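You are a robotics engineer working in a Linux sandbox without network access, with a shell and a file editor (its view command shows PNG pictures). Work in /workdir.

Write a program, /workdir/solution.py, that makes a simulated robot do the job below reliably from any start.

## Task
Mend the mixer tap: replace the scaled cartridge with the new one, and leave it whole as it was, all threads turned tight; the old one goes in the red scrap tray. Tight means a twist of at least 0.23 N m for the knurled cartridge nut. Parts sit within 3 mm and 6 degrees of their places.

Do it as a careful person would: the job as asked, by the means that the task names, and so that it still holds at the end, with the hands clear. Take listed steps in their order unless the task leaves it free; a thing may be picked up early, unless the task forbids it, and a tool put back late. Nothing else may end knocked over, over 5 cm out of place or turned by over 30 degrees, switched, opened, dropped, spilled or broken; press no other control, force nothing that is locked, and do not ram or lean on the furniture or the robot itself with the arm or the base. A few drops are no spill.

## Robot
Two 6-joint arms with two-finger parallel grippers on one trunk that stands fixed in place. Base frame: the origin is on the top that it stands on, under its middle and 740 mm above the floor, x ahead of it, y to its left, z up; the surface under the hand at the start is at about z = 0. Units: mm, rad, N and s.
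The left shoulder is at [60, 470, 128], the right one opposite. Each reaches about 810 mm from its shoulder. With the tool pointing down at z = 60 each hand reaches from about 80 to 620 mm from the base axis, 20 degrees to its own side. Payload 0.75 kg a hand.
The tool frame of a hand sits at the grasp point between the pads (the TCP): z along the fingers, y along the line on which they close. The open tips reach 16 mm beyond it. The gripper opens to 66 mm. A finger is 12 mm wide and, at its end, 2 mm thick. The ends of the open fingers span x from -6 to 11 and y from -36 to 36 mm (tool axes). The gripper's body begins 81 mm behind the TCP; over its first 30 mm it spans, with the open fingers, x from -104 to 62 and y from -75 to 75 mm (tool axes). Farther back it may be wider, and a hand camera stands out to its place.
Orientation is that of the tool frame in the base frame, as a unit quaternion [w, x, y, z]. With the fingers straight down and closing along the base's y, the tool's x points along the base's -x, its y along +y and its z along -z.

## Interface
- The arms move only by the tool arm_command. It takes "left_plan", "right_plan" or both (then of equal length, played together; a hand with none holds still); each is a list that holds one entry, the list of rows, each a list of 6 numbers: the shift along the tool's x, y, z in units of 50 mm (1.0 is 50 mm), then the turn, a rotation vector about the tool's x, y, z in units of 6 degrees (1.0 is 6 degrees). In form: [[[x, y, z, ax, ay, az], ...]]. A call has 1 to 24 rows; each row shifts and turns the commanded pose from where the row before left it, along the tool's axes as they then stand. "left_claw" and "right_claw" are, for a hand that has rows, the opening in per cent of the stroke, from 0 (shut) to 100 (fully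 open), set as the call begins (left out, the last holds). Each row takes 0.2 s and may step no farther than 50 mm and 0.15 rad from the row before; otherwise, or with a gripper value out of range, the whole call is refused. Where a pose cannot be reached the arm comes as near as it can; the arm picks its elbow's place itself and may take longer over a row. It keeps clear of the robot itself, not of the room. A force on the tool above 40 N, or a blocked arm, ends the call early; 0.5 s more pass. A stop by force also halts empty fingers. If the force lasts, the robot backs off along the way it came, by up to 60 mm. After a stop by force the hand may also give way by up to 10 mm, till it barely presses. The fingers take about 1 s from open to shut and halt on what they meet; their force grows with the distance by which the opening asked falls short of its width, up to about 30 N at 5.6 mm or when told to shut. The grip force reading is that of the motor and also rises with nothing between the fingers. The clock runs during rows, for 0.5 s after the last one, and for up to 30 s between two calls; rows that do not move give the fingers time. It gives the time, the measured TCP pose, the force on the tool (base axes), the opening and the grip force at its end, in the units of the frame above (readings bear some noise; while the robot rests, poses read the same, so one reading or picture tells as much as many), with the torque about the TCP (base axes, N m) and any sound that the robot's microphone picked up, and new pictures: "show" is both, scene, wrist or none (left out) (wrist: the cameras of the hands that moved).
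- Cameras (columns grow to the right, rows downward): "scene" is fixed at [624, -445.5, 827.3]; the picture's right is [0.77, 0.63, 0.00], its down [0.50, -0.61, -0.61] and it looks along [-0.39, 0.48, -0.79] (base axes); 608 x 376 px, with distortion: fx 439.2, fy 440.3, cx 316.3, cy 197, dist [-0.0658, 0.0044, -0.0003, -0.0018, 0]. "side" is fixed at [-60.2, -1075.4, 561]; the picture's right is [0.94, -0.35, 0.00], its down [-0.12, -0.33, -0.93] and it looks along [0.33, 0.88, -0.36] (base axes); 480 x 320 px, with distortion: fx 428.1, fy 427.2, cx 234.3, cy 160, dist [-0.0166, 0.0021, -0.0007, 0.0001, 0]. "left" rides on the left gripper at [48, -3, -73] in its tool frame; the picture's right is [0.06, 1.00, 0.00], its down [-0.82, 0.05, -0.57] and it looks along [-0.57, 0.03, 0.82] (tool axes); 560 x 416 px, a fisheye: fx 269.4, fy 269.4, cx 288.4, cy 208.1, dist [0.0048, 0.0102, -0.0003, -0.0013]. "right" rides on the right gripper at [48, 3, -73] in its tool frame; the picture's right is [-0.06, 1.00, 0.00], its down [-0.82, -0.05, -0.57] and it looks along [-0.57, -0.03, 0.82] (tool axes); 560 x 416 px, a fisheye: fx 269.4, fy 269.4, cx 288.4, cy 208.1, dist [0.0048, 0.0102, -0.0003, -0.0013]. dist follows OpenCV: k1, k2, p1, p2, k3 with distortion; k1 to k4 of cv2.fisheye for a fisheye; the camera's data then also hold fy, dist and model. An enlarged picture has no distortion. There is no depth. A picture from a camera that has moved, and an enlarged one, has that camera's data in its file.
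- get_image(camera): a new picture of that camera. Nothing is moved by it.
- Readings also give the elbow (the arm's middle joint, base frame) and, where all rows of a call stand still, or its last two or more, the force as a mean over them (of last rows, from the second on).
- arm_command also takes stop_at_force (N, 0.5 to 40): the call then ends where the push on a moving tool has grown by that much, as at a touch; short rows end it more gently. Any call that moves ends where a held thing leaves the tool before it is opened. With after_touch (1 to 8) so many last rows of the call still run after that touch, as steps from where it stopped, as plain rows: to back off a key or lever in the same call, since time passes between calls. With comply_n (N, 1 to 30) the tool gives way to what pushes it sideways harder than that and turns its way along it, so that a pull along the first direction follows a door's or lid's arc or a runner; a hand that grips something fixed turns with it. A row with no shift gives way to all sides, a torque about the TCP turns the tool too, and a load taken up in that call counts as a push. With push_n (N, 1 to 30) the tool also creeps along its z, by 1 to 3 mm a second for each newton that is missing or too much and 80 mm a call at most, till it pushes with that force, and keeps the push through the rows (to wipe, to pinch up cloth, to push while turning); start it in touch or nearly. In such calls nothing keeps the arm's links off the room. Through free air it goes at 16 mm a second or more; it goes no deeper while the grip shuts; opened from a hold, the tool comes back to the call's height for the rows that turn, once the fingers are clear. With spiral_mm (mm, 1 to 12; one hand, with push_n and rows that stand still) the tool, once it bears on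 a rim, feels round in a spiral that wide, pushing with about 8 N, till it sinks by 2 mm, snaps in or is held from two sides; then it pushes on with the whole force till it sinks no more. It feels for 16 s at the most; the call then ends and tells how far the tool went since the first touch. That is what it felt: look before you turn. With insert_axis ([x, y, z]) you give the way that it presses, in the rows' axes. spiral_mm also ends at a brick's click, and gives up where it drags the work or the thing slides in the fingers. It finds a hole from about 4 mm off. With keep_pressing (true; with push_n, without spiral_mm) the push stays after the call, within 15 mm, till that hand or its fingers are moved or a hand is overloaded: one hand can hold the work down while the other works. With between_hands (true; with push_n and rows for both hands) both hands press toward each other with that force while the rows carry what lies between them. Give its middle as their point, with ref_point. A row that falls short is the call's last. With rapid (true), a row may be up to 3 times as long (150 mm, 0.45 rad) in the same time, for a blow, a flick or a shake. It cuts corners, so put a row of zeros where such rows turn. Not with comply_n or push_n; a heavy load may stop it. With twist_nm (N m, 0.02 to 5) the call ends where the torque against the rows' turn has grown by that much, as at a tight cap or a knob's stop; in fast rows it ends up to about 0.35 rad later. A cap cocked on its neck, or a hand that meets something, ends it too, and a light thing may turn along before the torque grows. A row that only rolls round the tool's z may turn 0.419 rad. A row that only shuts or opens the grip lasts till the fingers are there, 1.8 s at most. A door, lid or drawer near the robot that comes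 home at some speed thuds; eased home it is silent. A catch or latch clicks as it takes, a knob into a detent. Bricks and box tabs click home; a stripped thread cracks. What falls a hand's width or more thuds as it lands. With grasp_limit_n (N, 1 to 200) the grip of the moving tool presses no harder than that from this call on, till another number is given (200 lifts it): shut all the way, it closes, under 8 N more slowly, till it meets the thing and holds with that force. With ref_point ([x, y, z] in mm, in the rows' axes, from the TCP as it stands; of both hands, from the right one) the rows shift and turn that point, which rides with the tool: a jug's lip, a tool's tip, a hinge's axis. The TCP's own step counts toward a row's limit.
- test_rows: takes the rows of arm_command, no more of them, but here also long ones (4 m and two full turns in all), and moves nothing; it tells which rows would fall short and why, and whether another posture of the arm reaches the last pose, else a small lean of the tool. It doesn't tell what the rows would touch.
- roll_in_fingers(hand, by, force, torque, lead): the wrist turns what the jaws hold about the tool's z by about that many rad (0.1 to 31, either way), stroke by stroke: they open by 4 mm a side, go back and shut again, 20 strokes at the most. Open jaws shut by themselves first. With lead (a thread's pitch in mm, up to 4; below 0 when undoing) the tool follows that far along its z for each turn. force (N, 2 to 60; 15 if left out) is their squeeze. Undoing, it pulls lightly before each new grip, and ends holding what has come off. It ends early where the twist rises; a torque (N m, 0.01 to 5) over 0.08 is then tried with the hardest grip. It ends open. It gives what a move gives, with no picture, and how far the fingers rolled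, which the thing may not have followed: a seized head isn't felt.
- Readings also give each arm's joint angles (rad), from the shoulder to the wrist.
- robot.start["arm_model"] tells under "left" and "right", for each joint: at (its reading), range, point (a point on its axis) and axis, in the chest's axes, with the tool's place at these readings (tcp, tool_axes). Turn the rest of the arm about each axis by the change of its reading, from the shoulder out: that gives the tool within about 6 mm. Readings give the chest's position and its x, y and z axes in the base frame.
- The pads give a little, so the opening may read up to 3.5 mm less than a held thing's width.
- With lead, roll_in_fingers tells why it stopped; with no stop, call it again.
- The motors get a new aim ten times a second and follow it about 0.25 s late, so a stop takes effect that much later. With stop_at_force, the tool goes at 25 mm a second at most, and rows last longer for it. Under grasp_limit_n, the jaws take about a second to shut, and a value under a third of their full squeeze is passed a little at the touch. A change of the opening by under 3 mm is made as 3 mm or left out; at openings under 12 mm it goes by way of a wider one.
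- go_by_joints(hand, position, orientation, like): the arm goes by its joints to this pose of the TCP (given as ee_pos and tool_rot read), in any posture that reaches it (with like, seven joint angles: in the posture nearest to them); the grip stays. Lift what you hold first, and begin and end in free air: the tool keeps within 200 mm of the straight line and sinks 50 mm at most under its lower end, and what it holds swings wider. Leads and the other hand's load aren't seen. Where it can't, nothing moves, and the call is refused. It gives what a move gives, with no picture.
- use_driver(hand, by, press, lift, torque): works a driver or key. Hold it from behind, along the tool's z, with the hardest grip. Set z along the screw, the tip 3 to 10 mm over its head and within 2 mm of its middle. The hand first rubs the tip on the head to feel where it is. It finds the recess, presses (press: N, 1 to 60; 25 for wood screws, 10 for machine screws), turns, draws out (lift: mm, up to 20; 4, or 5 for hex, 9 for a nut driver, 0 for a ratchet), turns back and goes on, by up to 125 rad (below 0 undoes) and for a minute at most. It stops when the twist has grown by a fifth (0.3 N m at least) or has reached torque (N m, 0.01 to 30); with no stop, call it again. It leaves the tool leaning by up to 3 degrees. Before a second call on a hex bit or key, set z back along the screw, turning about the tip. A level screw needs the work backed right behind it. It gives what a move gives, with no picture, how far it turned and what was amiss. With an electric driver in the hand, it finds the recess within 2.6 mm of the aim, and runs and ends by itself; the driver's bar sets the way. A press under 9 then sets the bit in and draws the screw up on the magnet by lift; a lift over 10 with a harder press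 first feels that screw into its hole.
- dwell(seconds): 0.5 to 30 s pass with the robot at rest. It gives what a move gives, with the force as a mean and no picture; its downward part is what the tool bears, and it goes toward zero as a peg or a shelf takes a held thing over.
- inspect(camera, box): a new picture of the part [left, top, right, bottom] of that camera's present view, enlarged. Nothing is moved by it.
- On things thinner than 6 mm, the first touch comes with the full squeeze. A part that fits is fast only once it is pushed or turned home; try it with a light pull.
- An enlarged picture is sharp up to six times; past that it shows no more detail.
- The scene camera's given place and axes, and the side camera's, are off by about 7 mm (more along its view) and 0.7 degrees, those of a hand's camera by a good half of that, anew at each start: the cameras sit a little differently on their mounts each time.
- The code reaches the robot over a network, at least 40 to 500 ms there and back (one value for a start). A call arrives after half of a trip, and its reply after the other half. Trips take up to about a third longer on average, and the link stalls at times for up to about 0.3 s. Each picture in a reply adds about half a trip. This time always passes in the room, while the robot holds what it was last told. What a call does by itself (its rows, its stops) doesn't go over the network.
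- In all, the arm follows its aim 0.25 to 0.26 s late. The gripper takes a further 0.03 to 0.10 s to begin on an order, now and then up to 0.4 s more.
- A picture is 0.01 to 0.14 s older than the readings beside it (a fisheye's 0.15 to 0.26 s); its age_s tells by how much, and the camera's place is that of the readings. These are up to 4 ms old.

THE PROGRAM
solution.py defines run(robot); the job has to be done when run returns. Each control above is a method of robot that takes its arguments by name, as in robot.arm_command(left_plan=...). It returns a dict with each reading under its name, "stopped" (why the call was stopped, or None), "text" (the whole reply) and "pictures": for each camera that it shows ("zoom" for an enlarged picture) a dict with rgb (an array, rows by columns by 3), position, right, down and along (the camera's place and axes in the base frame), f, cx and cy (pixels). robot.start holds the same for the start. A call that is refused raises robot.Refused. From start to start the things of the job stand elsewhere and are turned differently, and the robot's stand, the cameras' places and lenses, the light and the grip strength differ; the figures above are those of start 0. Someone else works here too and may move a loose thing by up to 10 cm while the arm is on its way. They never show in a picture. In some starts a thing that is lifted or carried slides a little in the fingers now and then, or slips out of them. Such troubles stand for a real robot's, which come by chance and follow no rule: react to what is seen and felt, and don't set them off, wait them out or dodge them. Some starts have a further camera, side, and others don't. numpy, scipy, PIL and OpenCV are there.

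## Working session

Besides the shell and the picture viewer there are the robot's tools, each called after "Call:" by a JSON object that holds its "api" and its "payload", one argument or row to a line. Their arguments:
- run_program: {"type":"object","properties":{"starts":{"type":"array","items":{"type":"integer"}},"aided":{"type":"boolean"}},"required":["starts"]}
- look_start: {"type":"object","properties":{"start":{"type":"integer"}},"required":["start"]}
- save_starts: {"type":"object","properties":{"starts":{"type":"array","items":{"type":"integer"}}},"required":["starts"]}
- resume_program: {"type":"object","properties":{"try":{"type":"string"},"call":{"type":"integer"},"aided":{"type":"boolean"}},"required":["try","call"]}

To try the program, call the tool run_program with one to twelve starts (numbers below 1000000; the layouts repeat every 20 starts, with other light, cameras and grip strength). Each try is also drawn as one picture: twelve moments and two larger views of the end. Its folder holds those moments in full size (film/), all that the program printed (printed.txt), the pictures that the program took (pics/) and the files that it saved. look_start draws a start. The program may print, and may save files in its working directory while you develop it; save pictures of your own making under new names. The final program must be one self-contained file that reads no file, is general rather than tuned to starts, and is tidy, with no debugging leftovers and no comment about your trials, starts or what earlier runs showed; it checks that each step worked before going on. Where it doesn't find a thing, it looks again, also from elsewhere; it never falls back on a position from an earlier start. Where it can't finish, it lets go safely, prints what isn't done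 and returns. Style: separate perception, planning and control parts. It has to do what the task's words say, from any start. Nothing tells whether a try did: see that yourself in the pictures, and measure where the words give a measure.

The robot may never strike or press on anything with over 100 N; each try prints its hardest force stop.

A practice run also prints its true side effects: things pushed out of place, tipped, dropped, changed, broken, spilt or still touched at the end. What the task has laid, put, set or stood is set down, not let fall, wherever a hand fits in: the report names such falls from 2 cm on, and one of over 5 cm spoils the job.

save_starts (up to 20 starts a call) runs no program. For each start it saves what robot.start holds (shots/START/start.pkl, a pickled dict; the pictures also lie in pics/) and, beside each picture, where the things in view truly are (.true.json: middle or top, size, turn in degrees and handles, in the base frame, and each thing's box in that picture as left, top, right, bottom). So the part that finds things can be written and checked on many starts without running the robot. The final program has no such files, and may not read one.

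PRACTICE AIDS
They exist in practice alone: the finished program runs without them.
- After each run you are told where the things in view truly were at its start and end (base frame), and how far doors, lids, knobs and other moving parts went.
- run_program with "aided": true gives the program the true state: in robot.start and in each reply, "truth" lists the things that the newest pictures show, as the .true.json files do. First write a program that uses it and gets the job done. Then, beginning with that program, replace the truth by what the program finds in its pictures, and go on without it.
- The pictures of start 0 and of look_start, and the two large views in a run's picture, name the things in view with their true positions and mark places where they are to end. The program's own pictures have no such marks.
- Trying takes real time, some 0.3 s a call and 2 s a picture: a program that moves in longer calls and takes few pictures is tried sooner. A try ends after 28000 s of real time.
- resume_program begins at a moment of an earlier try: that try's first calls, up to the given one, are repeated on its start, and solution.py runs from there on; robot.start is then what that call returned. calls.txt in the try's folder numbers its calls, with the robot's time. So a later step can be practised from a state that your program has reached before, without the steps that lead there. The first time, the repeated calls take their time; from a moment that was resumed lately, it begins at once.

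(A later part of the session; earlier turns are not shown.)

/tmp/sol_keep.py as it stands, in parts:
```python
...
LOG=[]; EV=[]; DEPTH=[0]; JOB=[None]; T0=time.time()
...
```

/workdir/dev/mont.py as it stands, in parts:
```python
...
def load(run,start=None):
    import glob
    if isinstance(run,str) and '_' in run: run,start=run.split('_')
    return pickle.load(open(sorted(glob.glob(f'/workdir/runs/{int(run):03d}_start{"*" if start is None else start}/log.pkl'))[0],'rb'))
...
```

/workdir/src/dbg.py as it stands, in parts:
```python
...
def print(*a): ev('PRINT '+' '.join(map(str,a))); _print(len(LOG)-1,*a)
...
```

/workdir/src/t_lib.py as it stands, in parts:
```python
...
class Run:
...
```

Call:
{"api": "run_program", "payload": {
  "starts": [234,237,243,244],
  "aided": true
}}

```text
start 234: the program ran to its end; ended at 971 s after 531 calls; force stops 0; side effects: none; picture: runs/078_start234/film.png
truly, at the start (base frame, mm): new cartridge middle [196.0, 178.0, 38.0], turned -100.0 degrees; cartridge cover middle [220.0, -20.0, 124.0], turned -90.0 degrees; mixer lever middle [191.0, -20.0, 156.0], turned -90.0 degrees; mixer scrap top [155.0, -225.0, 13.0], turned -90.0 degrees; basin mixer tap middle [192.0, -20.0, 63.0], turned -90.0 degrees; tap leaflet middle [481.0, 21.0, 133.0], turned -91.0 degrees; grey work board middle [210.0, -20.0, 11.0], turned -90.0 degrees; red scrap tray middle [155.0, -225.0, 20.0], turned -90.0 degrees
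truly, at the end (base frame, mm): new cartridge middle [222.0, -22.0, 130.0], turned 179.0 degrees; cartridge cover middle [221.0, -22.0, 124.0], turned -91.0 degrees; mixer lever middle [192.0, -21.0, 156.0], turned -92.0 degrees; scaled cartridge middle [155.0, -229.0, 42.0], turned -90.0 degrees; mixer scrap top [155.0, -225.0, 13.0], turned -90.0 degrees; red scrap tray middle [155.0, -225.0, 20.0], turned -90.0 degrees; tap leaflet middle [481.0, 21.0, 133.0], turned -91.0 degrees
297 Trouble: the nut is not where it was
528 The tap is mended.
calls 532 pics 99 clock 971.1 real 1545 cpu 62

start 237: the program ran to its end; ended at 909 s after 549 calls; force stops 0; side effects: none; picture: runs/078_start237/film.png
truly, at the start (base frame, mm): new cartridge middle [338.0, 257.0, 38.0], turned 165.0 degrees; cartridge cover middle [320.0, 80.0, 124.0], turned -90.0 degrees; mixer lever middle [291.0, 80.0, 156.0], turned -90.0 degrees; mixer scrap top [255.0, -125.0, 13.0], turned -90.0 degrees; basin mixer tap middle [292.0, 80.0, 63.0], turned -90.0 degrees; grey work board middle [310.0, 80.0, 11.0], turned -90.0 degrees; tap leaflet middle [598.0, 111.0, 133.0], turned -91.0 degrees; red scrap tray middle [255.0, -125.0, 20.0], turned -90.0 degrees
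truly, at the end (base frame, mm): new cartridge middle [320.0, 81.0, 130.0], turned 90.0 degrees; cartridge cover middle [320.0, 81.0, 124.0], turned -89.0 degrees; mixer lever middle [291.0, 81.0, 156.0], turned -91.0 degrees; scaled cartridge middle [258.0, -122.0, 42.0], turned -57.0 degrees; mixer scrap top [255.0, -125.0, 13.0], turned -90.0 degrees; red scrap tray middle [255.0, -125.0, 20.0], turned -90.0 degrees; basin mixer tap middle [291.0, 81.0, 63.0], turned -90.0 degrees; tap leaflet middle [598.0, 111.0, 133.0], turned -91.0 degrees; grey work board middle [310.0, 81.0, 11.0], turned -90.0 degrees
477 Trouble: the lever is not where it was
546 The tap is mended.
calls 550 pics 109 clock 909.0 real 1476 cpu 71

start 243: the program ran to its end; ended at 940 s after 558 calls; force stops 1, the hardest at 40 N; side effects: none; picture: runs/078_start243/film.png
truly, at the start (base frame, mm): new cartridge middle [301.0, 169.0, 38.0], turned 121.0 degrees; cartridge cover middle [270.0, 30.0, 124.0], turned -90.0 degrees; mixer lever middle [241.0, 30.0, 156.0], turned -90.0 degrees; mixer scrap top [205.0, -175.0, 13.0], turned -90.0 degrees; basin mixer tap middle [242.0, 30.0, 63.0], turned -90.0 degrees; red scrap tray middle [205.0, -175.0, 20.0], turned -90.0 degrees; grey work board middle [260.0, 30.0, 11.0], turned -90.0 degrees; tap leaflet middle [523.0, -12.0, 133.0], turned -89.0 degrees
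truly, at the end (base frame, mm): new cartridge middle [275.0, 34.0, 130.0], turned 93.0 degrees; cartridge cover middle [274.0, 34.0, 124.0], turned -84.0 degrees; mixer lever middle [246.0, 32.0, 156.0], turned -86.0 degrees; scaled cartridge middle [205.0, -174.0, 42.0], turned -90.0 degrees; mixer scrap top [205.0, -175.0, 13.0], turned -90.0 degrees; red scrap tray middle [205.0, -175.0, 20.0], turned -90.0 degrees
247 Trouble: the new cartridge is not where it was
555 The tap is mended.
calls 559 pics 113 clock 940.0 real 1535 cpu 107

start 244: the program ran to its end; ended at 506 s after 147 calls; force stops 1, the hardest at 40 N; side effects: none; picture: runs/078_start244/film.png
truly, at the start (base frame, mm): new cartridge middle [268.0, 127.0, 38.0], turned -179.0 degrees; cartridge cover middle [270.0, -20.0, 124.0], turned -90.0 degrees; mixer lever middle [241.0, -20.0, 156.0], turned -90.0 degrees; mixer scrap top [205.0, -225.0, 13.0], turned -90.0 degrees; basin mixer tap middle [242.0, -20.0, 63.0], turned -90.0 degrees; grey work board middle [260.0, -20.0, 11.0], turned -90.0 degrees; red scrap tray middle [205.0, -225.0, 20.0], turned -90.0 degrees; tap leaflet middle [515.0, -146.0, 133.0], turned -91.0 degrees
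truly, at the end (base frame, mm): new cartridge middle [268.0, 127.0, 38.0], turned -179.0 degrees; cartridge cover middle [270.0, -21.0, 124.0], turned -91.0 degrees; mixer lever middle [242.0, -19.0, 157.0], turned -93.0 degrees; mixer scrap top [205.0, -225.0, 13.0], turned -90.0 degrees; tap leaflet middle [515.0, -146.0, 133.0], turned -91.0 degrees; red scrap tray middle [205.0, -225.0, 20.0], turned -90.0 degrees
50 Trouble: the lever has shifted in the fingers
144 Giving up: the lever is nowhere to be seen. Not done: taking the lever off, taking the cover off, taking the nut off, scrapping the old cartridge, fitting the new cartridge, putting the nut on, tightening the nut, putting the cover on, putting the lever on, pressing the lever home
calls 148 pics 68 clock 506.0 real 897 cpu 281
```

```bash
cd /workdir; cp final_v10.py solution.py
```

```text
(no output)
```

```bash
cd /workdir/runs/078_start244; awk '$1>=12 && $1<=75' trace.txt | cut -c1-210 | head -110
```

```text
13   locate W b 1.00/148 t 0.78/161 d[-0.4 -0.7  0.1  0.1 -0.1  0. ] tap [ 0.5 -1.4] 0.3
13   take_bearings(camera) bearings True [ -6.3 -13.5 234.2] tap [ 0.5 -1.4  0. ] y0 t0.0
14 travel(right hand,[ -0.  -0. 200.],66) miss [ 0.6 -0.2 -0.4  0.1  0.   0.3] q [ 1.16  0.56  0.86 -0.08  1.75  0.02]
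14 seek(right hand,scrap tray)
16   locate W b 0.99/133 t 0.74/143 d[-0.1  0.2 -0.4 -0.1 -0.   0.1] tap [ 0.3 -1.2] 0.5
16   take_bearings(camera) bearings True [ -0.4   0.9 200. ] tap [ 0.3 -1.2  0. ] y1 t0.0
17 travel(right hand,[ -60. -100.  200.],66) miss [-0.3 -1.2 -2.1 -0.4  0.3  0.2] q [ 1.19  0.1   1.54 -0.08  1.52  0.03]
17 seek(right hand,scrap tray)
19   locate W b 0.99/134 t 0.63/146 d[-1.2 -0.4 -0.   0.1  0.   0.2] tap [ 0.3 -1.9] -0.1
19   locate W b 0.99/134 t 0.64/148 d[-1.1 -0.6 -0.   1.2  0.   0.2] tap [ 0.4 -2.2] -0.1
19   locate W b 0.99/133 t 0.64/147 d[-0.  -0.4  0.   0.   0.   0. ] tap [ 0.4 -2.5] -0.2
19   locate W b 0.99/133 t 0.64/147 d[-0.  -0.3 -0.   0.  -0.   0. ] tap [ 0.4 -2.7] -0.1
19   locate W b 0.99/134 t 0.64/148 d[-1.1 -0.6 -0.   1.2  0.   0.2] tap [ 0.4 -2.2] -0.1
19   locate W b 0.99/133 t 0.64/147 d[-0.  -0.4  0.   0.   0.   0. ] tap [ 0.4 -2.5] -0.2
19   locate W b 0.99/133 t 0.63/146 d[ 0.8 -0.4 -0.6  0.1  0.1  0.1] tap [ 0.4 -2.6] -0.1
19   locate W b 0.99/132 t 0.64/148 d[ 0.1 -0.3 -0.   0.   0.   0. ] tap [ 0.4 -2.8] -0.1
19   locate W b 0.89/114 t 0.69/160 d[ 3.2  0.4  1.8 -0.1  0.8 -0.1] tap [ 2.1 -0.7] 0.3
19   locate W b 0.91/117 t 0.63/147 d[ 1.8  0.  -0.1  0.   0.3  0. ] tap [ 2.9 -0.7] 0.2
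19   follow_tap(camera)
19     locate W b 0.99/134 t 0.63/146 d[-1.2 -0.4 -0.   0.1  0.   0.2] tap [ 0.3 -1.9] -0.1
19     measure tap 0.64 [ 0.4 -2.2  0. ] y-0 t0.0 d[ 0.  -0.3  0.   0.   0.  -0. ]
19   = [ 0.4 -2.2  0. ] y-0 t0.0
19   locate W b 0.99/133 t 0.64/147 d[-0.  -0.4  0.   0.   0.   0. ] tap [ 0.4 -2.5] -0.1
19   take_bearings(camera) bearings False [-61.  -99.4 202. ] tap [ 0.3 -1.9  0. ] y-0 t0.0
20   measure scrap tray 0.77 [ -63.9 -205.9    9. ] y0 t0.0 d[ 1.1 -0.9  0.   0.   0.   0.1]
20   measure scrap tray 0.67 [ -76.9 -193.     9. ] y90 t0.0 d[ 0.1 -0.   0.   0.   0.  -1.5]
20   measure scrap tray 0.67 [ -76.9 -192.9    9. ] y-90 t0.0 d[0.1 0.1 0.  0.  0.  1.8]
20   recognise(camera,scrap tray) [ -39. -171.   25.] True
20 seek(right hand,new cartridge)
22   locate W b 0.99/132 t 0.68/156 d[ 0.2 -0.3 -0.1 -0.1  0.  -0. ] tap [ 0.4 -2.3] -0.1
22   take_bearings(camera) bearings True [ -61.2 -100.2  202. ] tap [ 0.4 -2.3  0. ] y-0 t0.0
23   measure new cartridge 1.00 [ -2.5 146.7   9. ] y1 t0.0 d[ 0.5 -0.3  0.   0.   0.  -4.6]
23   measure new cartridge 1.00 [ -2.5 146.7   9. ] y7 t0.0 d[ 0.5 -0.3  0.   0.   0.  -4.6]
23   measure new cartridge 1.00 [ -2.5 146.7   9. ] y-29 t0.0 d[ 0.5 -0.3  0.   0.   0.  -5.7]
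23   measure new cartridge 0.19 [-10.4 139.1  21.5] y29 t90.0 d[0. 0. 0. 0. 0. 0.]
23   measure new cartridge 0.27 [-10.9 136.6  21.5] y34 t90.0 d[0. 0. 0. 0. 0. 0.]
23   measure new cartridge 0.17 [-11.7 137.7  21.5] y23 t90.0 d[0. 0. 0. 0. 0. 0.]
23   recognise(camera,new cartridge) [ -9. 123.  25.] True
23 move(lever)
23   pick(lever)
23     approach(left hand,lever,w39 z[ 0.2 -0.1 -1. ])
27       travel(left hand,[  1.   -2.6 204.5],64) miss [-1.3  0.3  1.  -0.5  0.4  0.1] q [ 1.23  0.59  0.82 -0.24  1.61  0.66]
30       locate W b 0.83/123 t 0.41/134 d[-2.2 -0.4  2.1 -0.4 -0.2 -0.4] tap [-0.5 -2. ] 0.1
30       locate W b 1.00/95 t 0.32/51 d[-1.7 -0.8  1.5  0.3 -1.4  0.2] tap [-0.  -1.9] 0.7
30       locate W b 1.00/94 t 0.88/137 d[ 2.8 -0.9 -2.6 -0.2  0.2 -0.2] tap [ 0.5 -0.8] 0.0
30       locate W b 0.99/141 t 0.87/277 d[-0.3  0.4  0.1 -0.   0.1 -0.2] tap [ 0.3 -0.4] -0.1
30       locate W b 1.00/95 t 0.32/51 d[-1.7 -0.8  1.5  0.3 -1.4  0.2] tap [-0.  -1.9] 0.7
30       locate W b 1.00/94 t 0.88/137 d[ 2.8 -0.9 -2.6 -0.2  0.2 -0.2] tap [ 0.5 -0.8] 0.0
30       locate W b 1.00/94 t 0.88/136 d[ 0.2 -0.1  0.2  0.1  0.1  0. ] tap [ 0.4 -0.8] -0.2
30       locate W b 0.99/141 t 0.87/276 d[-0.3  0.4  0.1 -0.   0.1 -0.2] tap [ 0.3 -0.4] -0.2
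30       locate W b 1.00/94 t 0.88/137 d[ 0.2  1.3  0.4 -0.1  0.1 -0. ] tap [ 0.3 -1.3] -0.2
30       locate W b 0.99/143 t 0.87/277 d[-0.2  0.8  0.1 -0.1  0.1 -0.2] tap [ 0.3 -0.4] -0.2
30       follow_tap(camera)
30         locate W b 1.00/96 t 0.31/49 d[-1.5 -0.5  1.4  0.3 -0.3  0.2] tap [ 0.1 -1.7] 0.7
30         measure tap 0.88 [-0.4 -0.1  0. ] y-0 t0.0 d[ 1.6 -0.4  0.   0.   0.  -1. ]
30       = [-0.4 -0.1  0. ] y-0 t0.0
30       locate W b 0.99/141 t 0.87/277 d[ 0.9 -0.3 -0.5 -0.   0.2 -0.2] tap [ 0.2 -0.3] -0.2
30       take_bearings(camera) bearings True [  3.4  -4.7 202.8] tap [ 0.3 -0.4  0. ] y-0 t0.0
30       measure lever 0.79 [  0.5  -0.5 144.6] y-0 t0.0 d[ 0.3 -0.  -0.4 -0.   0.  -0.1]
32       creep [  1.2  -0.8 182.1] True: 4.5/20/0.7 1.1/4/2.2 0.2/-5/1.0
34       locate z b 1.00/33 t 0.91/114 d[-0.1 -0.2  0.2  0.   0.  -0.1] tap [ 0.3 -0.4] -0.2
34       measure lever 0.86 [  0.7  -0.5 144.7] y0 t0.1 d[ 0.1 -0.   0.  -0.1 -0.   0.4]
36       creep [  1.3  -0.9 164.1] True: 0.4/14/1.0 0.4/7/0.9 0.7/1/1.0
37     set_fingers(0) -> 39.2 at [  0.3  -0.6 166.6]
38     bear(6) [  0.3  -0.7 166.5] F-15
39       !! heard: pop | stopped in row 3 (left hand): the force on the tool passed its limit at 40 N (the readings are from after the stop); the commanded pose is now the measured one
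39     tug(60) [  7.9  -8.  196.5]
40     bear(0) [  7.7  -8.3 195. ] F-2
42     creep [  0.7  -0.5 184.7] True: 12.3/-11/4.0 0.9/-7/0.8 1.2/1/1.0
44   travel(left hand,[-40.4 239.9  85.9]) miss [-1.1  0.8 -3.4  0.4  0.2  0.2] q [ 1.07 -0.17  2.27 -0.26  0.88  0.63]
47   locate W b 1.00/91 t 0.00/0 d[-0.6  0.5 -0.7  0.1  0.2  0.1] tap [ 0.3 -0.4] -0.2
47   take_bearings(camera) bearings True [-39.9 239.9  88.6] tap [ 0.3 -0.4  0. ] y-0 t0.0
47   measure lever 0.00 [-39.5 240.   66.6] y-0 t0.3 d[0. 0. 0. 0. 0. 0.] inhand [1.9 0.2 8.2]
50   locate W b 1.00/91 t 0.00/0 d[-0.1  0.1 -0.1 -0.   0.1 -0. ] tap [ 0.3 -0.4] -0.2
50   take_bearings(camera) bearings True [-40.1 240.1  88.4] tap [ 0.3 -0.4  0. ] y-0 t0.0
50   measure lever 0.04 [-34.6 237.3  68.4] y-0 t28.9 d[0. 0. 0. 0. 0. 0.] inhand [2.4 0.2 7.8]
50   measure lever 0.03 [-35.8 238.   67.6] y-0 t21.7 d[0. 0. 0. 0. 0. 0.] inhand [2.2 0.2 7.9]
50   measure lever 0.06 [-37.  238.7  67. ] y-0 t14.5 d[0. 0. 0. 0. 0. 0.] inhand [2.1 0.2 8. ]
50   measure lever 0.02 [-38.4 239.4  66.6] y-0 t7.4 d[0. 0. 0. 0. 0. 0.] inhand [2.  0.2 8.1]
50   measure lever 0.01 [-39.7 240.1  66.4] y-0 t0.4 d[0. 0. 0. 0. 0. 0.] inhand [1.9 0.2 8.2]
50   measure lever 0.02 [-41.1 240.9  66.4] y-0 t7.0 d[0. 0. 0. 0. 0. 0.] inhand [1.8 0.2 8.4]
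50   measure lever 0.03 [-42.4 241.6  66.6] y-0 t14.1 d[0. 0. 0. 0. 0. 0.] inhand [1.7 0.2 8.5]
50   measure lever 0.04 [-43.8 242.4  66.9] y0 t21.3 d[0. 0. 0. 0. 0. 0.] inhand [1.7 0.2 8.7]
50   measure lever 0.05 [-45.  243.1  67.5] y0 t28.4 d[0. 0. 0. 0. 0. 0.] inhand [1.6 0.2 8.9]
50 PRINT Trouble: the lever has shifted in the fingers
50 recover()
51   travel(left hand,[-40.4 240.1  85.9]) miss [ 0.3  0.7  0.4 -0.1 -0.2 -0.5] q [ 0.99 -0.18  2.3  -0.07  0.83 -0.08]
53   creep [-40. 240.  23.] True: 0.8/41/0.5 2.1/15/0.6 0.7/0/0.5
56   creep [-40.  240.    8.5] True: 0.7/15/0.5 0.5/9/0.2 1.6/3/0.8 0.7/-0/0.3
57   set_fingers(64) -> 63.8 at [-39.7 241.1  29.8]
60   creep [-39.7 241.1  47.8] True: 0.0/-18/0.0 0.6/-7/1.5 4.3/-3/0.6 1.4/1/0.1
61   creep [-40.8 240.3  85.9] True: 0.0/-37/0.0 2.4/0/0.6
62 travel(left hand,[-22.6 216.2 200. ],66) miss [-1.2  0.   2.3 -0.4  0.  -0. ] q [ 0.98  0.05  1.63 -0.08  1.67 -0.03]
62 seek(left hand,lever)
64   locate W b 0.93/163 t 0.91/247 d[ 0.  -0.7  1.2 -0.1  0.1  0.2] tap [ 1.6 -0.8] -0.5
64   take_bearings(camera) bearings True [-21.3 215.3 199.2] tap [ 1.6 -0.8  0. ] y-1 t0.0
65   recognise(camera,lever) [ 6. 78. 25.] False
66   measure lever 0.01 [  2.2 151.8   9. ] y46 t0.0 d[0. 0. 0. 0. 0. 0.]
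66   measure lever 0.01 [ -0.8 156.8   9. ] y63 t0.0 d[0. 0. 0. 0. 0. 0.]
66   measure lever 0.01 [ -1.7 159.8   9. ] y97 t0.0 d[0. 0. 0. 0. 0. 0.]
66   measure lever 0.15 [ 12.9 163.8  29. ] y101 t90.0 d[0. 0. 0. 0. 0. 0.]
66   measure lever 0.06 [ 11.9 165.7  29. ] y107 t90.0 d[0. 0. 0. 0. 0. 0.]
66   measure lever 0.12 [ 12.  163.5  29. ] y95 t90.0 d[0. 0. 0. 0. 0. 0.]
66   measure lever 0.10 [-15.2 167.7  29. ] y99 t90.0 d[0. 0. 0. 0. 0. 0.]
66   measure lever 0.14 [-16.3 164.7  29. ] y93 t90.0 d[0. 0. 0. 0. 0. 0.]
66   measure lever 0.12 [-16.2 167.7  29. ] y81 t90.0 d[0. 0. 0. 0. 0. 0.]
66   measure lever 0.01 [  0.3 155.8  31. ] y0 t180.0 d[0. 0. 0. 0. 0. 0.]
66   measure lever 0.01 [  2.9 155.6  31. ] y0 t180.0 d[0. 0. 0. 0. 0. 0.]
66   measure lever 0.01 [  1.4 155.2  31. ] y0 t180.0 d[0. 0. 0. 0. 0. 0.]
66   recognise(camera,lever) [  0. 171.  25.] False
```

```bash
cd /workdir/src; cat b_scene.py; cat sh.py
```

```text
ROUND, FOUND = 360, 0.5
AROUND, SQUARE, ENDWISE = (np.arange(count) * 2 * np.pi / count for count in (12, 4, 2))

# A place where the pads may hold a part: its pose in the part's frame, the width there, and the hand's headings.
Hold = namedtuple("Hold", "pose width headings")


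class Part(Thing):
    """A loose part of the tap.

    seat, entry and clear are the heights of its foot where it sits on the tap, where its close fit begins and where it
    is free of the tap; at rest it lies there before it is screwed or pressed home. It may be mounted in any of the
    turns. It is laid once a hand has set it down, as against let it fall. Of its holds only the first serves while it
    stands on its foot, and pull while it sits on the tap; width is that of the last one used. lying and inverted are
    the stances in which it may land, righted those in which to let it go so that it stands.
    """

    def __init__(self, name, shape, seat, entry, clear, sides, turns, holds):
        super().__init__(name, shape, sides=sides)
        self.seat, self.entry, self.clear, self.rest, self.turns = seat, entry, clear, seat, turns
        self.holds, self.pull, self.width, self.laid, self.failed_grips = holds, holds[0], holds[0].width, False, []
        self.radius, self.height = shape.cylinders[0][0], max(solid[-1] for solid in [*shape.cylinders, *shape.boxes])
        points = grid(steps(84, 12), steps(24, 12), 17)[:, :3]
        self.footprint = points[shape.distance(points) < 5] * [1, 1, 0]
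        self.lying = [frame(turn([0, np.pi / 2, 0]), [-self.height / 2, 0, self.radius])]
        self.inverted = [frame(turn([np.pi, 0, 0]), self.height * UP)] if self.height < 2 * self.radius else []
        self.righted = [np.eye(4)]

    @property
    def stances(self):
        return [np.eye(4)] + self.lying + self.inverted

    @property
    def stands(self):
        return tilt_of(self.placed) < 0.7


class Scene:
    """What is known of the things on the board. A thing is found when the share FOUND of its edges is met."""

    def __init__(self):
        self.board, self.tap, self.tray = Thing("board", BOARD), Thing("tap", TAP), Thing("scrap tray", TRAY, sides=2)
        hub = Hold(upright(13.5 * UP), 39, np.r_[steps(0.5, 0.25), steps(0.5, 0.25) + np.pi])
        handle_edges = Hold(upright([-66, 0, 12.5]), 17.5, ENDWISE)
        handle_faces = Hold(frame(turn([np.pi / 2, 0, 0]), [-36, 0, 18.5]), 7.5, ENDWISE)
        stem = Hold(upright(50 * UP), 7, SQUARE)
        self.lever = Part("lever", LEVER, 145, 159, 159, 1, [0], [hub, handle_edges, handle_faces])
        self.cover = Part("cover", COVER, 107, 134, 159, ROUND, [0], [Hold(upright(21 * UP), 47, AROUND)])
        self.nut = Part("nut", NUT, 108, 120, 159, ROUND, AROUND, [Hold(upright(15.5 * UP), 39.4, AROUND)])
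        self.old = Part("old cartridge", OLD_CARTRIDGE, 101, 117, 117, 4, SQUARE, [stem])
        self.new = Part("new cartridge", NEW_CARTRIDGE, 101, 117, 117, 4, SQUARE, [stem])
        self.nut.rest, self.lever.rest = 113, 146
        self.lever.pull = hub._replace(pose=upright(10 * UP))  # the pads need most of the hub to hold against its snap
        self.lever.lying = [self.lever.lying[0] @ upright((0, 0, 0), roll) for roll in (-1.72, 1.72)]
        self.lever.righted = [frame(turn(tilt), 20 * np.sin(np.linalg.norm(tilt)) * UP)
                              for tilt in ([0, 0.96, 0], [0.7, 0, 0], [-0.7, 0, 0])]
        self.things = [self.board, self.tap, self.lever, self.cover, self.nut, self.old]
        for part in self.things[2:]:
            part.parent, part.pose = self.tap, upright(part.seat * UP)

    @property
    def landmarks(self):
        return [self.board, self.tap] + [thing for thing in self.things if thing.parent is self.tap]

    def in_tray(self, point):
        return self.tray in self.things and (np.abs(carry(inverse(self.tray.pose), point)[:2]) < (42, 55)).all()

    def over_tap(self, thing):
        return thing.placed[2, 3] > 60 and np.hypot(*gap(thing.placed, self.tap.pose)[:2]) < 30

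    def sits(self, part):
        """Tells whether the part, as last measured, is in its place on the tap."""
        askew = max(abs(wrapped(yaw_of(part.pose), 2 * np.pi / part.sides)), tilt_of(part.pose))
        off = part.pose[:3, 3] - part.rest * UP
        return part.parent is self.tap and np.hypot(*off[:2]) < 2.5 and off[2] < 2.5 and askew < np.radians(4)

    def floor(self, point):
        """The height of what a thing at this point would rest on."""
        if point[2] > BLOCK_TOP:
            return BLOCK_TOP
        on_board = -150 < point[0] < 130 and abs(point[1]) < 330
        return BOARD_TOP * on_board + TRAY_FLOOR * self.in_tray(point)

    def has_room(self, thing, pose):
        """Tells whether the thing could rest at the pose: not inside the tap, and not in the air beside it."""
        way = self.tap.shape.distance(carry(inverse(self.tap.pose) @ pose, thing.shape.middle[None]))[0]
        return 6 < way and (way < 35 or carry(pose, thing.shape.middle)[2] < BLOCK_TOP)

    def forget(self, thing):
        """Strikes a thing that is no longer where it was from the list of known things."""
        thing.attach(None)
        self.things = [other for other in self.things if other is not thing]

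    def locate(self, camera, views, doubt=3.0):
        """Corrects the pose of the camera's hand, which is off by about doubt mm, by the edges of board and tap."""
        spreads = {camera.parent: np.repeat([doubt, doubt / 200], 3)}
        if views[0].fisheye:
            fit(camera, views[:1], [self.board], self.things, spreads, np.geomspace(0.012 * min(doubt, 5), 0.008, 4))
            spreads[self.tap] = np.array([2, 2, 0, 0, 0, 0.03])
        return fit(camera, views, self.landmarks, self.things, spreads, [0.025, 0.014, 0.008, 0.004])

    def locate_anew(self, camera, view):
        """The same for a hand whose pose is only roughly known."""
        turns = grid(about_x=steps(0.2, 0.02), about_y=steps(0.2, 0.02), about_z=steps(0.15, 0.03))
        search(camera, view, self.board, self.things, camera.parent, turns, 0.022)
        self.locate(camera, [view], 15)
        return self.locate(camera, [view])

    def locate_by_tap(self, camera, view):
        """Shifts the hand till the tap fits, for a view in which the board's edges leave the hand's place in doubt."""
        hand, mm = camera.parent, 1 / np.linalg.norm(self.tap.pose[:3, 3] + 60 * UP - camera.placed[:3, 3])
        search(camera, view, self.tap, self.things, hand, grid(steps(26, 2), steps(26, 2), steps(18, 6)), 1.5 * mm)
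        spreads = {hand: np.repeat([8, 0.04], 3)}
        fit(camera, [view], [self.board, self.tap], self.things, spreads, np.geomspace(0.06, 0.008, 5))
        self.locate(camera, [view])

    def follow_tap(self, camera, view):
        """Looks for a tap that has been shifted, first near by and then farther off."""
        self.locate(camera, [view])
        before, mm = self.tap.pose, 1 / np.linalg.norm(self.tap.pose[:3, 3] + 60 * UP - camera.placed[:3, 3])
        for span, swing in ((20, 0.3), (110, 0.7)):
            turned = [nudged(before, change) for change in grid(about_z=steps(swing, 0.1))]
            self.tap.pose = self.sweep(camera, view, self.tap, turned, span, mm)[0]
            if self.measure(camera, [view], self.tap, [2, 2, 0, 0, 0, 0.05]) >= FOUND + 0.1:
                return
            self.tap.pose = before

    def misfit(self, found):
        """Tells whether too little was met of the board's edges, or of the tap's where many of them are in view."""
        share, count = found[self.tap]
        return found[self.board][0] < 0.8 or share < 0.65 and count > 100 * share

    def take_bearings(self, camera, views):
        """Locates the hand, starting with a wide view; tells whether the pictures bear the result out.

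        Where they do not at once, the hand may be far off or the tap shifted, and what explains them best is taken.
        """
        hand, before = camera.parent, (camera.parent.pose, self.tap.pose)

        def after(*remedies):
            hand.pose, self.tap.pose = before
            for remedy in remedies:
                remedy(camera, views[0])
            found = self.locate(camera, views)
            shifts = [np.linalg.norm(gap(thing.pose, pose)[:3]) for thing, pose in zip((hand, self.tap), before)]
            cost = 10 * len(remedies) + 3 * shifts[0] + shifts[1]
            return 2 * found[self.board][1] + found[self.tap][1] - cost, hand.pose, self.tap.pose, found

        tries = [after()]
        if self.misfit(tries[0][-1]):
            tries.append(after(self.locate_anew))
            if any(found[self.tap][1] for *_, found in tries):
                tries += [after(self.locate_anew, self.locate_by_tap), after(self.locate_by_tap),
                          after(self.follow_tap)]
        _, hand.pose, self.tap.pose, found = max(tries, key=lambda entry: entry[0])
        return found[self.board][1] > 60 and not self.misfit(found)

    def sweep(self, camera, view, thing, poses, span, mm):
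        """Shifts each pose by up to span to where the thing's edges stand out most; gives them, the best first."""
        tries, pitch = [], max(2, span / 36)
        for thing.pose in poses:
            shifts = grid(steps(span, pitch), steps(span, pitch))
            tries.append((search(camera, view, thing, self.things, thing, shifts, 0.75 * pitch * mm), thing.pose))
        return [pose for _, pose in sorted(tries, key=lambda entry: -entry[0])]

    def measure(self, camera, views, thing, spread):
        """Fits the thing to the pictures, within about this spread, if it is there; gives the share of edges met."""
        erect = abs(thing.pose[2, 2]) > 0.8
        hand, spread = camera.parent, np.minimum(spread, [np.inf] * 5 + [1.25 / thing.sides if erect else 0.1])
        before, mm = (hand.pose, thing.pose), 1 / np.linalg.norm(thing.placed[:3, 3] - camera.placed[:3, 3])
        shifts = grid(*(steps(2.5 * doubt, 1) for doubt in spread[:3]))
        search(camera, views[-1], thing, self.things, thing, shifts, 0.8 * mm, 140)
        if spread[5] > 0.2:
            fit(camera, views, [thing], self.things, {thing: spread * [1, 1, 1, 1, 1, 0]}, np.array([2, 1]) * mm)
        search(camera, views[-1], thing, self.things, thing, grid(about_z=steps(2.5 * spread[5], 0.02)), 0.6 * mm, 400)
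        if not erect and thing.sides == 4 and thing.parent is None:
            rolls = np.outer(steps(np.pi / 4, 0.1), np.r_[0, 0, 0, thing.pose[:3, 2]])
            search(camera, views[-1], thing, self.things, thing, rolls, 0.6 * mm, 400)
        targets = list(dict.fromkeys([thing] + self.landmarks))
        spreads = {hand: np.repeat([1, 0.004], 3), thing: spread}
        share, count = fit(camera, views, targets, self.things, spreads, np.array([2.5, 1.5, 1, 0.6, 0.5]) * mm)[thing]
        share *= min(1, count / 40)
        if share < FOUND:
            hand.pose, thing.pose = before
        return share

    def best_of(self, camera, views, thing, poses, spread, least=FOUND):
        """Measures the thing starting from each of the poses and keeps the best result; tells whether it was found."""
        hand, tries = camera.parent, [(least, camera.parent.pose, thing.pose)]
        for thing.pose in poses:
            hand.pose = tries[0][1]
            tries.append((self.measure(camera, views, thing, spread), hand.pose, thing.pose))
        share, hand.pose, thing.pose = max(tries, key=lambda entry: entry[0])
        return share > least

    def likely_places(self, camera, view, thing):
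        """The places on and round the board where the picture shows something like the thing, the likeliest first."""
        xs, ys = steps(240, 3), steps(420, 3)
        points = grid(xs, ys, 25)[:, :3]
        pixels, eye = view.project(carry(inverse(camera.placed), points)), camera.placed[:3, 3]
        free = view.shows(pixels) & (np.linalg.norm(points - eye, axis=1) < 480)
        for other in self.things:
            inward = inverse(other.placed)
            free &= ~other.shape.hides(carry(inward, points), carry(inward, eye), 5)
        ground = eye + (points - eye) * (eye[2] - BOARD_TOP) / (eye[2] - 25)
        beyond = np.maximum(np.abs(ground[:, 0] + 10) - 140, np.abs(ground[:, 1]) - 330)
        regions = [(beyond < -8, 1.0), ((beyond > 8) & (ground[:, 0] < 140), 0.3)]
        if self.tray in self.things:
            off_tray = (np.abs(carry(inverse(self.tray.pose), points)[:, :2]) - (42, 55)).max(1)
            regions = [(region & (off_tray > 12), weight) for region, weight in regions] + [(off_tray < -4, 0.5)]
        colours, oddness = view.sample(pixels).reshape(len(xs), len(ys), 3), 0
        for region, weight in regions:
            mask = np.float32(region & free).reshape(len(xs), len(ys), 1)
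            usual = cv2.blur(colours * mask, (45, 45)) / (cv2.blur(mask, (45, 45))[..., None] + 1e-6)
            oddness = oddness + weight * mask[..., 0] * thing.shape.tint(colours, usual).clip(0)
        aside = np.linalg.norm(carry(inverse(camera.parent.pose), points)[:, :2], axis=1)
        oddness, places = cv2.GaussianBlur(oddness, (0, 0), 3).ravel() / (1 + (aside / 150) ** 2), []
        while len(places) < 3 and oddness.max() > 1.5:
            places.append(points[oddness.argmax()])
            oddness[np.linalg.norm(points - places[-1], axis=1) < 50] = 0
        ledge = carry(self.tap.pose, [0, np.copysign(42, eye[1] - self.tap.pose[1, 3]), BLOCK_TOP + 16])
        return places + [ledge] * bool(thing.pose[2, 3] > BLOCK_TOP - 5 and np.linalg.norm(ledge - eye) < 300)

    def recognise(self, camera, view, thing, place):
        """Tells whether the thing is near the place, and if so takes note of how it stands or lies."""
        before, mm = thing.pose, 1 / np.linalg.norm(place - camera.placed[:3, 3])
        foot, poses = np.r_[place[:2], self.floor(place)], []
        for other in self.things:
            known = [rectangle(*box[:4], height) for box in other.shape.boxes[:2] for height in box[4:]]
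            for edge in known * (other is self.tap) + [edge for edge, _ in visible_edges(other, camera, self.things)]:
                view.cover(carry(inverse(camera.placed) @ other.placed, edge), 5 * mm)
        self.things = self.things + [thing]
        for stance in thing.stances if isinstance(thing, Part) else [np.eye(4)]:
            stance = nudged(stance, np.r_[-carry(stance, thing.shape.middle)[:2], 0, 0, 0, 0])
            yaws = steps(np.pi / (thing.sides if abs(stance[2, 2]) > 0.8 else 1), 0.1)
            poses += self.sweep(camera, view, thing, [upright(foot, yaw) @ stance for yaw in yaws], 44, mm)[:3]
        poses = [pose for pose in poses if self.has_room(thing, pose)]
        if self.best_of(camera, [view], thing, poses, [2, 2, 0, 0, 0, 2], FOUND + 0.1):
            return True
        self.forget(thing)
        thing.pose = before
        return False
from t_lib import *
# usage: sh.py cols width run:i,i,ir run:i ...
cols=int(sys.argv[1]); w=int(sys.argv[2]); ims=[]; L=[]
for a in sys.argv[3:]:
    n,I=a.split(':'); R=Run(n); I=I.split(',')
    if I==['z']: I=[str(i) for i,l in enumerate(R.LOG) if l[0]=='inspect']
    ims+=[R.show(int(i.strip('r')),w,'r' in i) for i in I]; L+=[n+':'+i for i in I]
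mont(ims,cols,w,labels=L)
```

```bash
cd /workdir/src; cat > t55.py <<'EOF'
from t_lib import *
R=Run('78_244')
for i in list(range(36,46))+[51,56]:
    n,k,r,_=R.LOG[i]
    if 'left_opening' in r: print(i,n,{a:b for a,b in k.items() if 'plan' not in a},r['left_opening'],r['left_finger_force'],r['left_ee_pos'],r['left_contact_force'],[ (t['name'],t.get('middle')) for t in r.get('truth',[]) if 'lever' in t['name']])
print(R.LOG[39][2]['text'][:900])
EOF
python3 t55.py | cut -c1-260; python3 sh.py 3 420 78_244:34r,47r,64r
```

```text
36 arm_command {} 66.0 0.0 [279.9, -15.4, 164.1] [6.9, -21.7, 3.4] [('mixer lever', None)]
37 arm_command {'left_claw': 0.0} 39.2 32.0 [279.4, -15.7, 165.1] [5.8, -16.4, 0.6] [('mixer lever', None)]
38 arm_command {} 39.2 32.9 [279.4, -15.8, 165.0] [2.5, -2.8, -14.6] [('mixer lever', None)]
39 arm_command {'rapid': True} 40.9 0.1 [286.9, -23.3, 194.5] [0.0, 1.6, 2.8] [('mixer lever', None)]
40 arm_command {} 40.9 0.1 [286.7, -23.6, 193.1] [-3.2, 8.5, -1.9] [('mixer lever', None)]
41 arm_command {} 40.9 0.1 [279.8, -14.7, 198.2] [-5.3, 13.4, -6.5] [('mixer lever', None)]
42 arm_command {} 40.9 0.0 [278.4, -14.5, 206.2] [-5.5, 15.9, -7.6] [('mixer lever', None)]
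43 arm_command {} 40.9 0.0 [275.8, 111.3, 140.0] [5.3, -11.3, 0.7] [('mixer lever', None)]
44 arm_command {} 40.9 0.1 [239.0, 224.4, 88.0] [3.7, -9.5, -0.2] [('mixer lever', None)]
45 dwell {'seconds': 0.6} 40.9 0.1 [238.9, 224.7, 87.9] [3.8, -8.7, 0.0] [('mixer lever', None)]
51 arm_command {} 40.9 0.0 [235.3, 224.8, 82.6] [5.2, -9.1, 0.9] [('mixer lever', None)]
56 arm_command {} 40.9 0.1 [233.4, 225.2, 27.0] [1.0, -3.0, 3.8] [('mixer lever', None)]
clock: 99.4
left_ee_pos: [286.9, -23.3, 194.5]
left_tool_rot: [0.168, 0.261, 0.951, -0.007]
left_contact_force: [0.0, 1.6, 2.8]
left_wrist_torque: [0.21, 0.02, 0.11]
left_opening: 40.9
left_finger_force: 0.1
left_joint angles: [1.237, 0.525, 0.0, 0.963, -0.271, 1.45, 0.707]
left_elbow: [125.9, 279.0, 358.0]
right_ee_pos: [385.4, -436.3, 237.2]
right_tool_rot: [-0.007, 0.006, 0.999, -0.039]
right_contact_force: [3.9, -0.1, 3.1]
right_wrist_torque: [0.0, 0.29, -0.04]
right_opening: 66.0
right_finger_force: 0.0
right_joint angles: [0.148, -0.089, 0.0, 1.646, -0.075, 1.613, 0.157]
right_elbow: [92.0, -464.8, 432.0]
left joints allow a turn about the tool's z of: [3.665, -2.269]
chest position: [-0.2, -0.1, 127.9]
chest axes: [[1.0, 0.0, 0.0], [0.0, 1.0, 0.0], [0.0, 0.0, 1.0]]
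heard: pop
stops so far: 1, the hardest at 40 N
stopped in row 3 (left hand): the force on the tool passed its limit 
```

View /workdir/v/a.png

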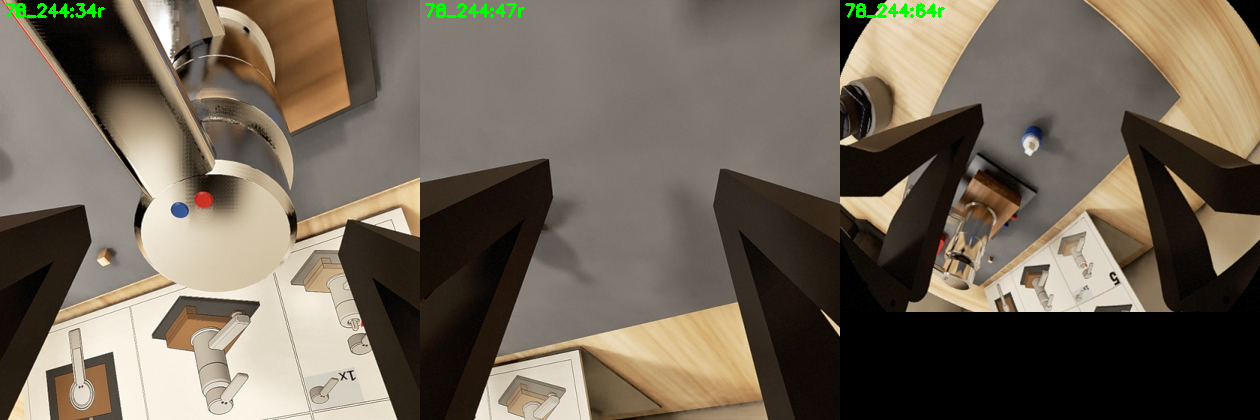

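```bash
cd /workdir/src; cat > t56.py <<'EOF'
import pickle,glob,collections,numpy as np
F=collections.defaultdict(list); low=[]
for d in sorted(glob.glob('/workdir/runs/0[5-7]*_start*/log.pkl')):
    try: LOG,EV=pickle.load(open(d,'rb'))
    except Exception as e: continue
    for i,(n,k,r,S) in enumerate(LOG):
        if not S or n!='arm_command': continue
        for name,v in S.items():
            if not name.endswith('hand') and v[1] and v[1].endswith('hand'):
                s=v[1].split()[0]; f=r[s+'_finger_force']; F[name].append(f)
                if f<20: low.append((d.split('/')[-2],i,name,f,r[s+'_opening']))
for n,v in F.items(): print(n,len(v),np.percentile(v,[0,.5,2,50,100]).round(1))
seen=set()
for l in low:
    if (l[0],l[2]) not in seen: seen.add((l[0],l[2])); print(l)
EOF
python3 t56.py | head -50
```

```text
lever 4173 [ 0.  26.1 29.2 32.8 34. ]
cover 3229 [ 0.3 27.8 29.1 32.8 34.3]
nut 3115 [26.1 27.8 29.  32.8 34. ]
old cartridge 1176 [ 0.1 26.6 29.  32.9 33.9]
new cartridge 1582 [27.5 28.1 29.4 33.  34.1]
('051_start107', 161, 'lever', 0.2, 40.1)
('052_start123', 199, 'old cartridge', 0.3, 8.0)
('057_start129', 221, 'old cartridge', 0.9, 7.5)
('058_start151', 204, 'old cartridge', 0.2, 7.8)
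('065_start205', 245, 'old cartridge', 0.4, 7.8)
('065_start207', 81, 'cover', 0.3, 47.7)
('074_start222', 220, 'old cartridge', 0.1, 7.4)
('074_start226', 53, 'lever', 0.1, 40.0)
('074_start231', 492, 'lever', 0.3, 40.0)
('078_start244', 39, 'lever', 0.1, 40.9)
```

```bash
cd /workdir/src; cat > t57.py <<'EOF'
from t_lib import *
for run,i in (('51_107',161),('52_123',199),('57_129',221),('65_207',81),('74_222',220),('74_226',53),('74_231',492)):
    R=Run(run); print(run)
    for j in range(i-1,i+2):
        n,k,r,S=R.LOG[j]; s='left' if 'left_plan' in k else 'right'
        if n=='arm_command': print('   ',j,{a:b for a,b in k.items() if 'plan' not in a},r[s+'_opening'],r[s+'_finger_force'],str(r['stopped'])[:150])
    print('    ',[e[1].strip()[:70] for e in R.EV if i<=e[0]<=i+8 and 'PRINT' in e[1]])
EOF
python3 t57.py
```

```text
51_107
    160 {'left_claw': 0.0} 39.1 32.7 None
    161 {} 40.1 0.2 None
    162 {} 0.0 24.0 stopped in row 1 (left hand): the held thing left the tool; the commanded pose is now the measured one
     ['PRINT Trouble: the lever slipped out of the fingers']
52_123
    198 {} 6.8 33.0 None
    199 {} 8.0 0.3 None
    200 {} 6.8 33.0 None
     []
57_129
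    220 {} 6.8 32.9 None
    221 {} 7.5 0.9 None
    222 {} 6.8 33.0 None
     []
65_207
    80 {} 46.7 33.0 None
    81 {} 47.7 0.3 None
    82 {} 46.7 32.9 None
     []
74_222
    219 {'right_claw': 0.0} 6.9 33.4 None
    220 {} 7.4 0.1 None
    221 {} 6.9 33.2 None
     []
74_226
    52 {} 39.3 32.8 None
    53 {'rapid': True} 40.0 0.1 stopped in row 3 (left hand): the force on the tool passed its limit at 40 N (the readings are from after the stop); the commanded pose is now the mea
    54 {} 0.0 25.3 None
     ['PRINT Trouble: the lever slipped out of the fingers']
74_231
    491 {'left_claw': 0.0} 39.0 32.7 None
    492 {} 40.0 0.3 None
    493 {} 0.0 23.4 stopped in row 1 (left hand): the held thing left the tool; the commanded pose is now the measured one
     ['PRINT Trouble: the lever slipped out of the fingers']
```

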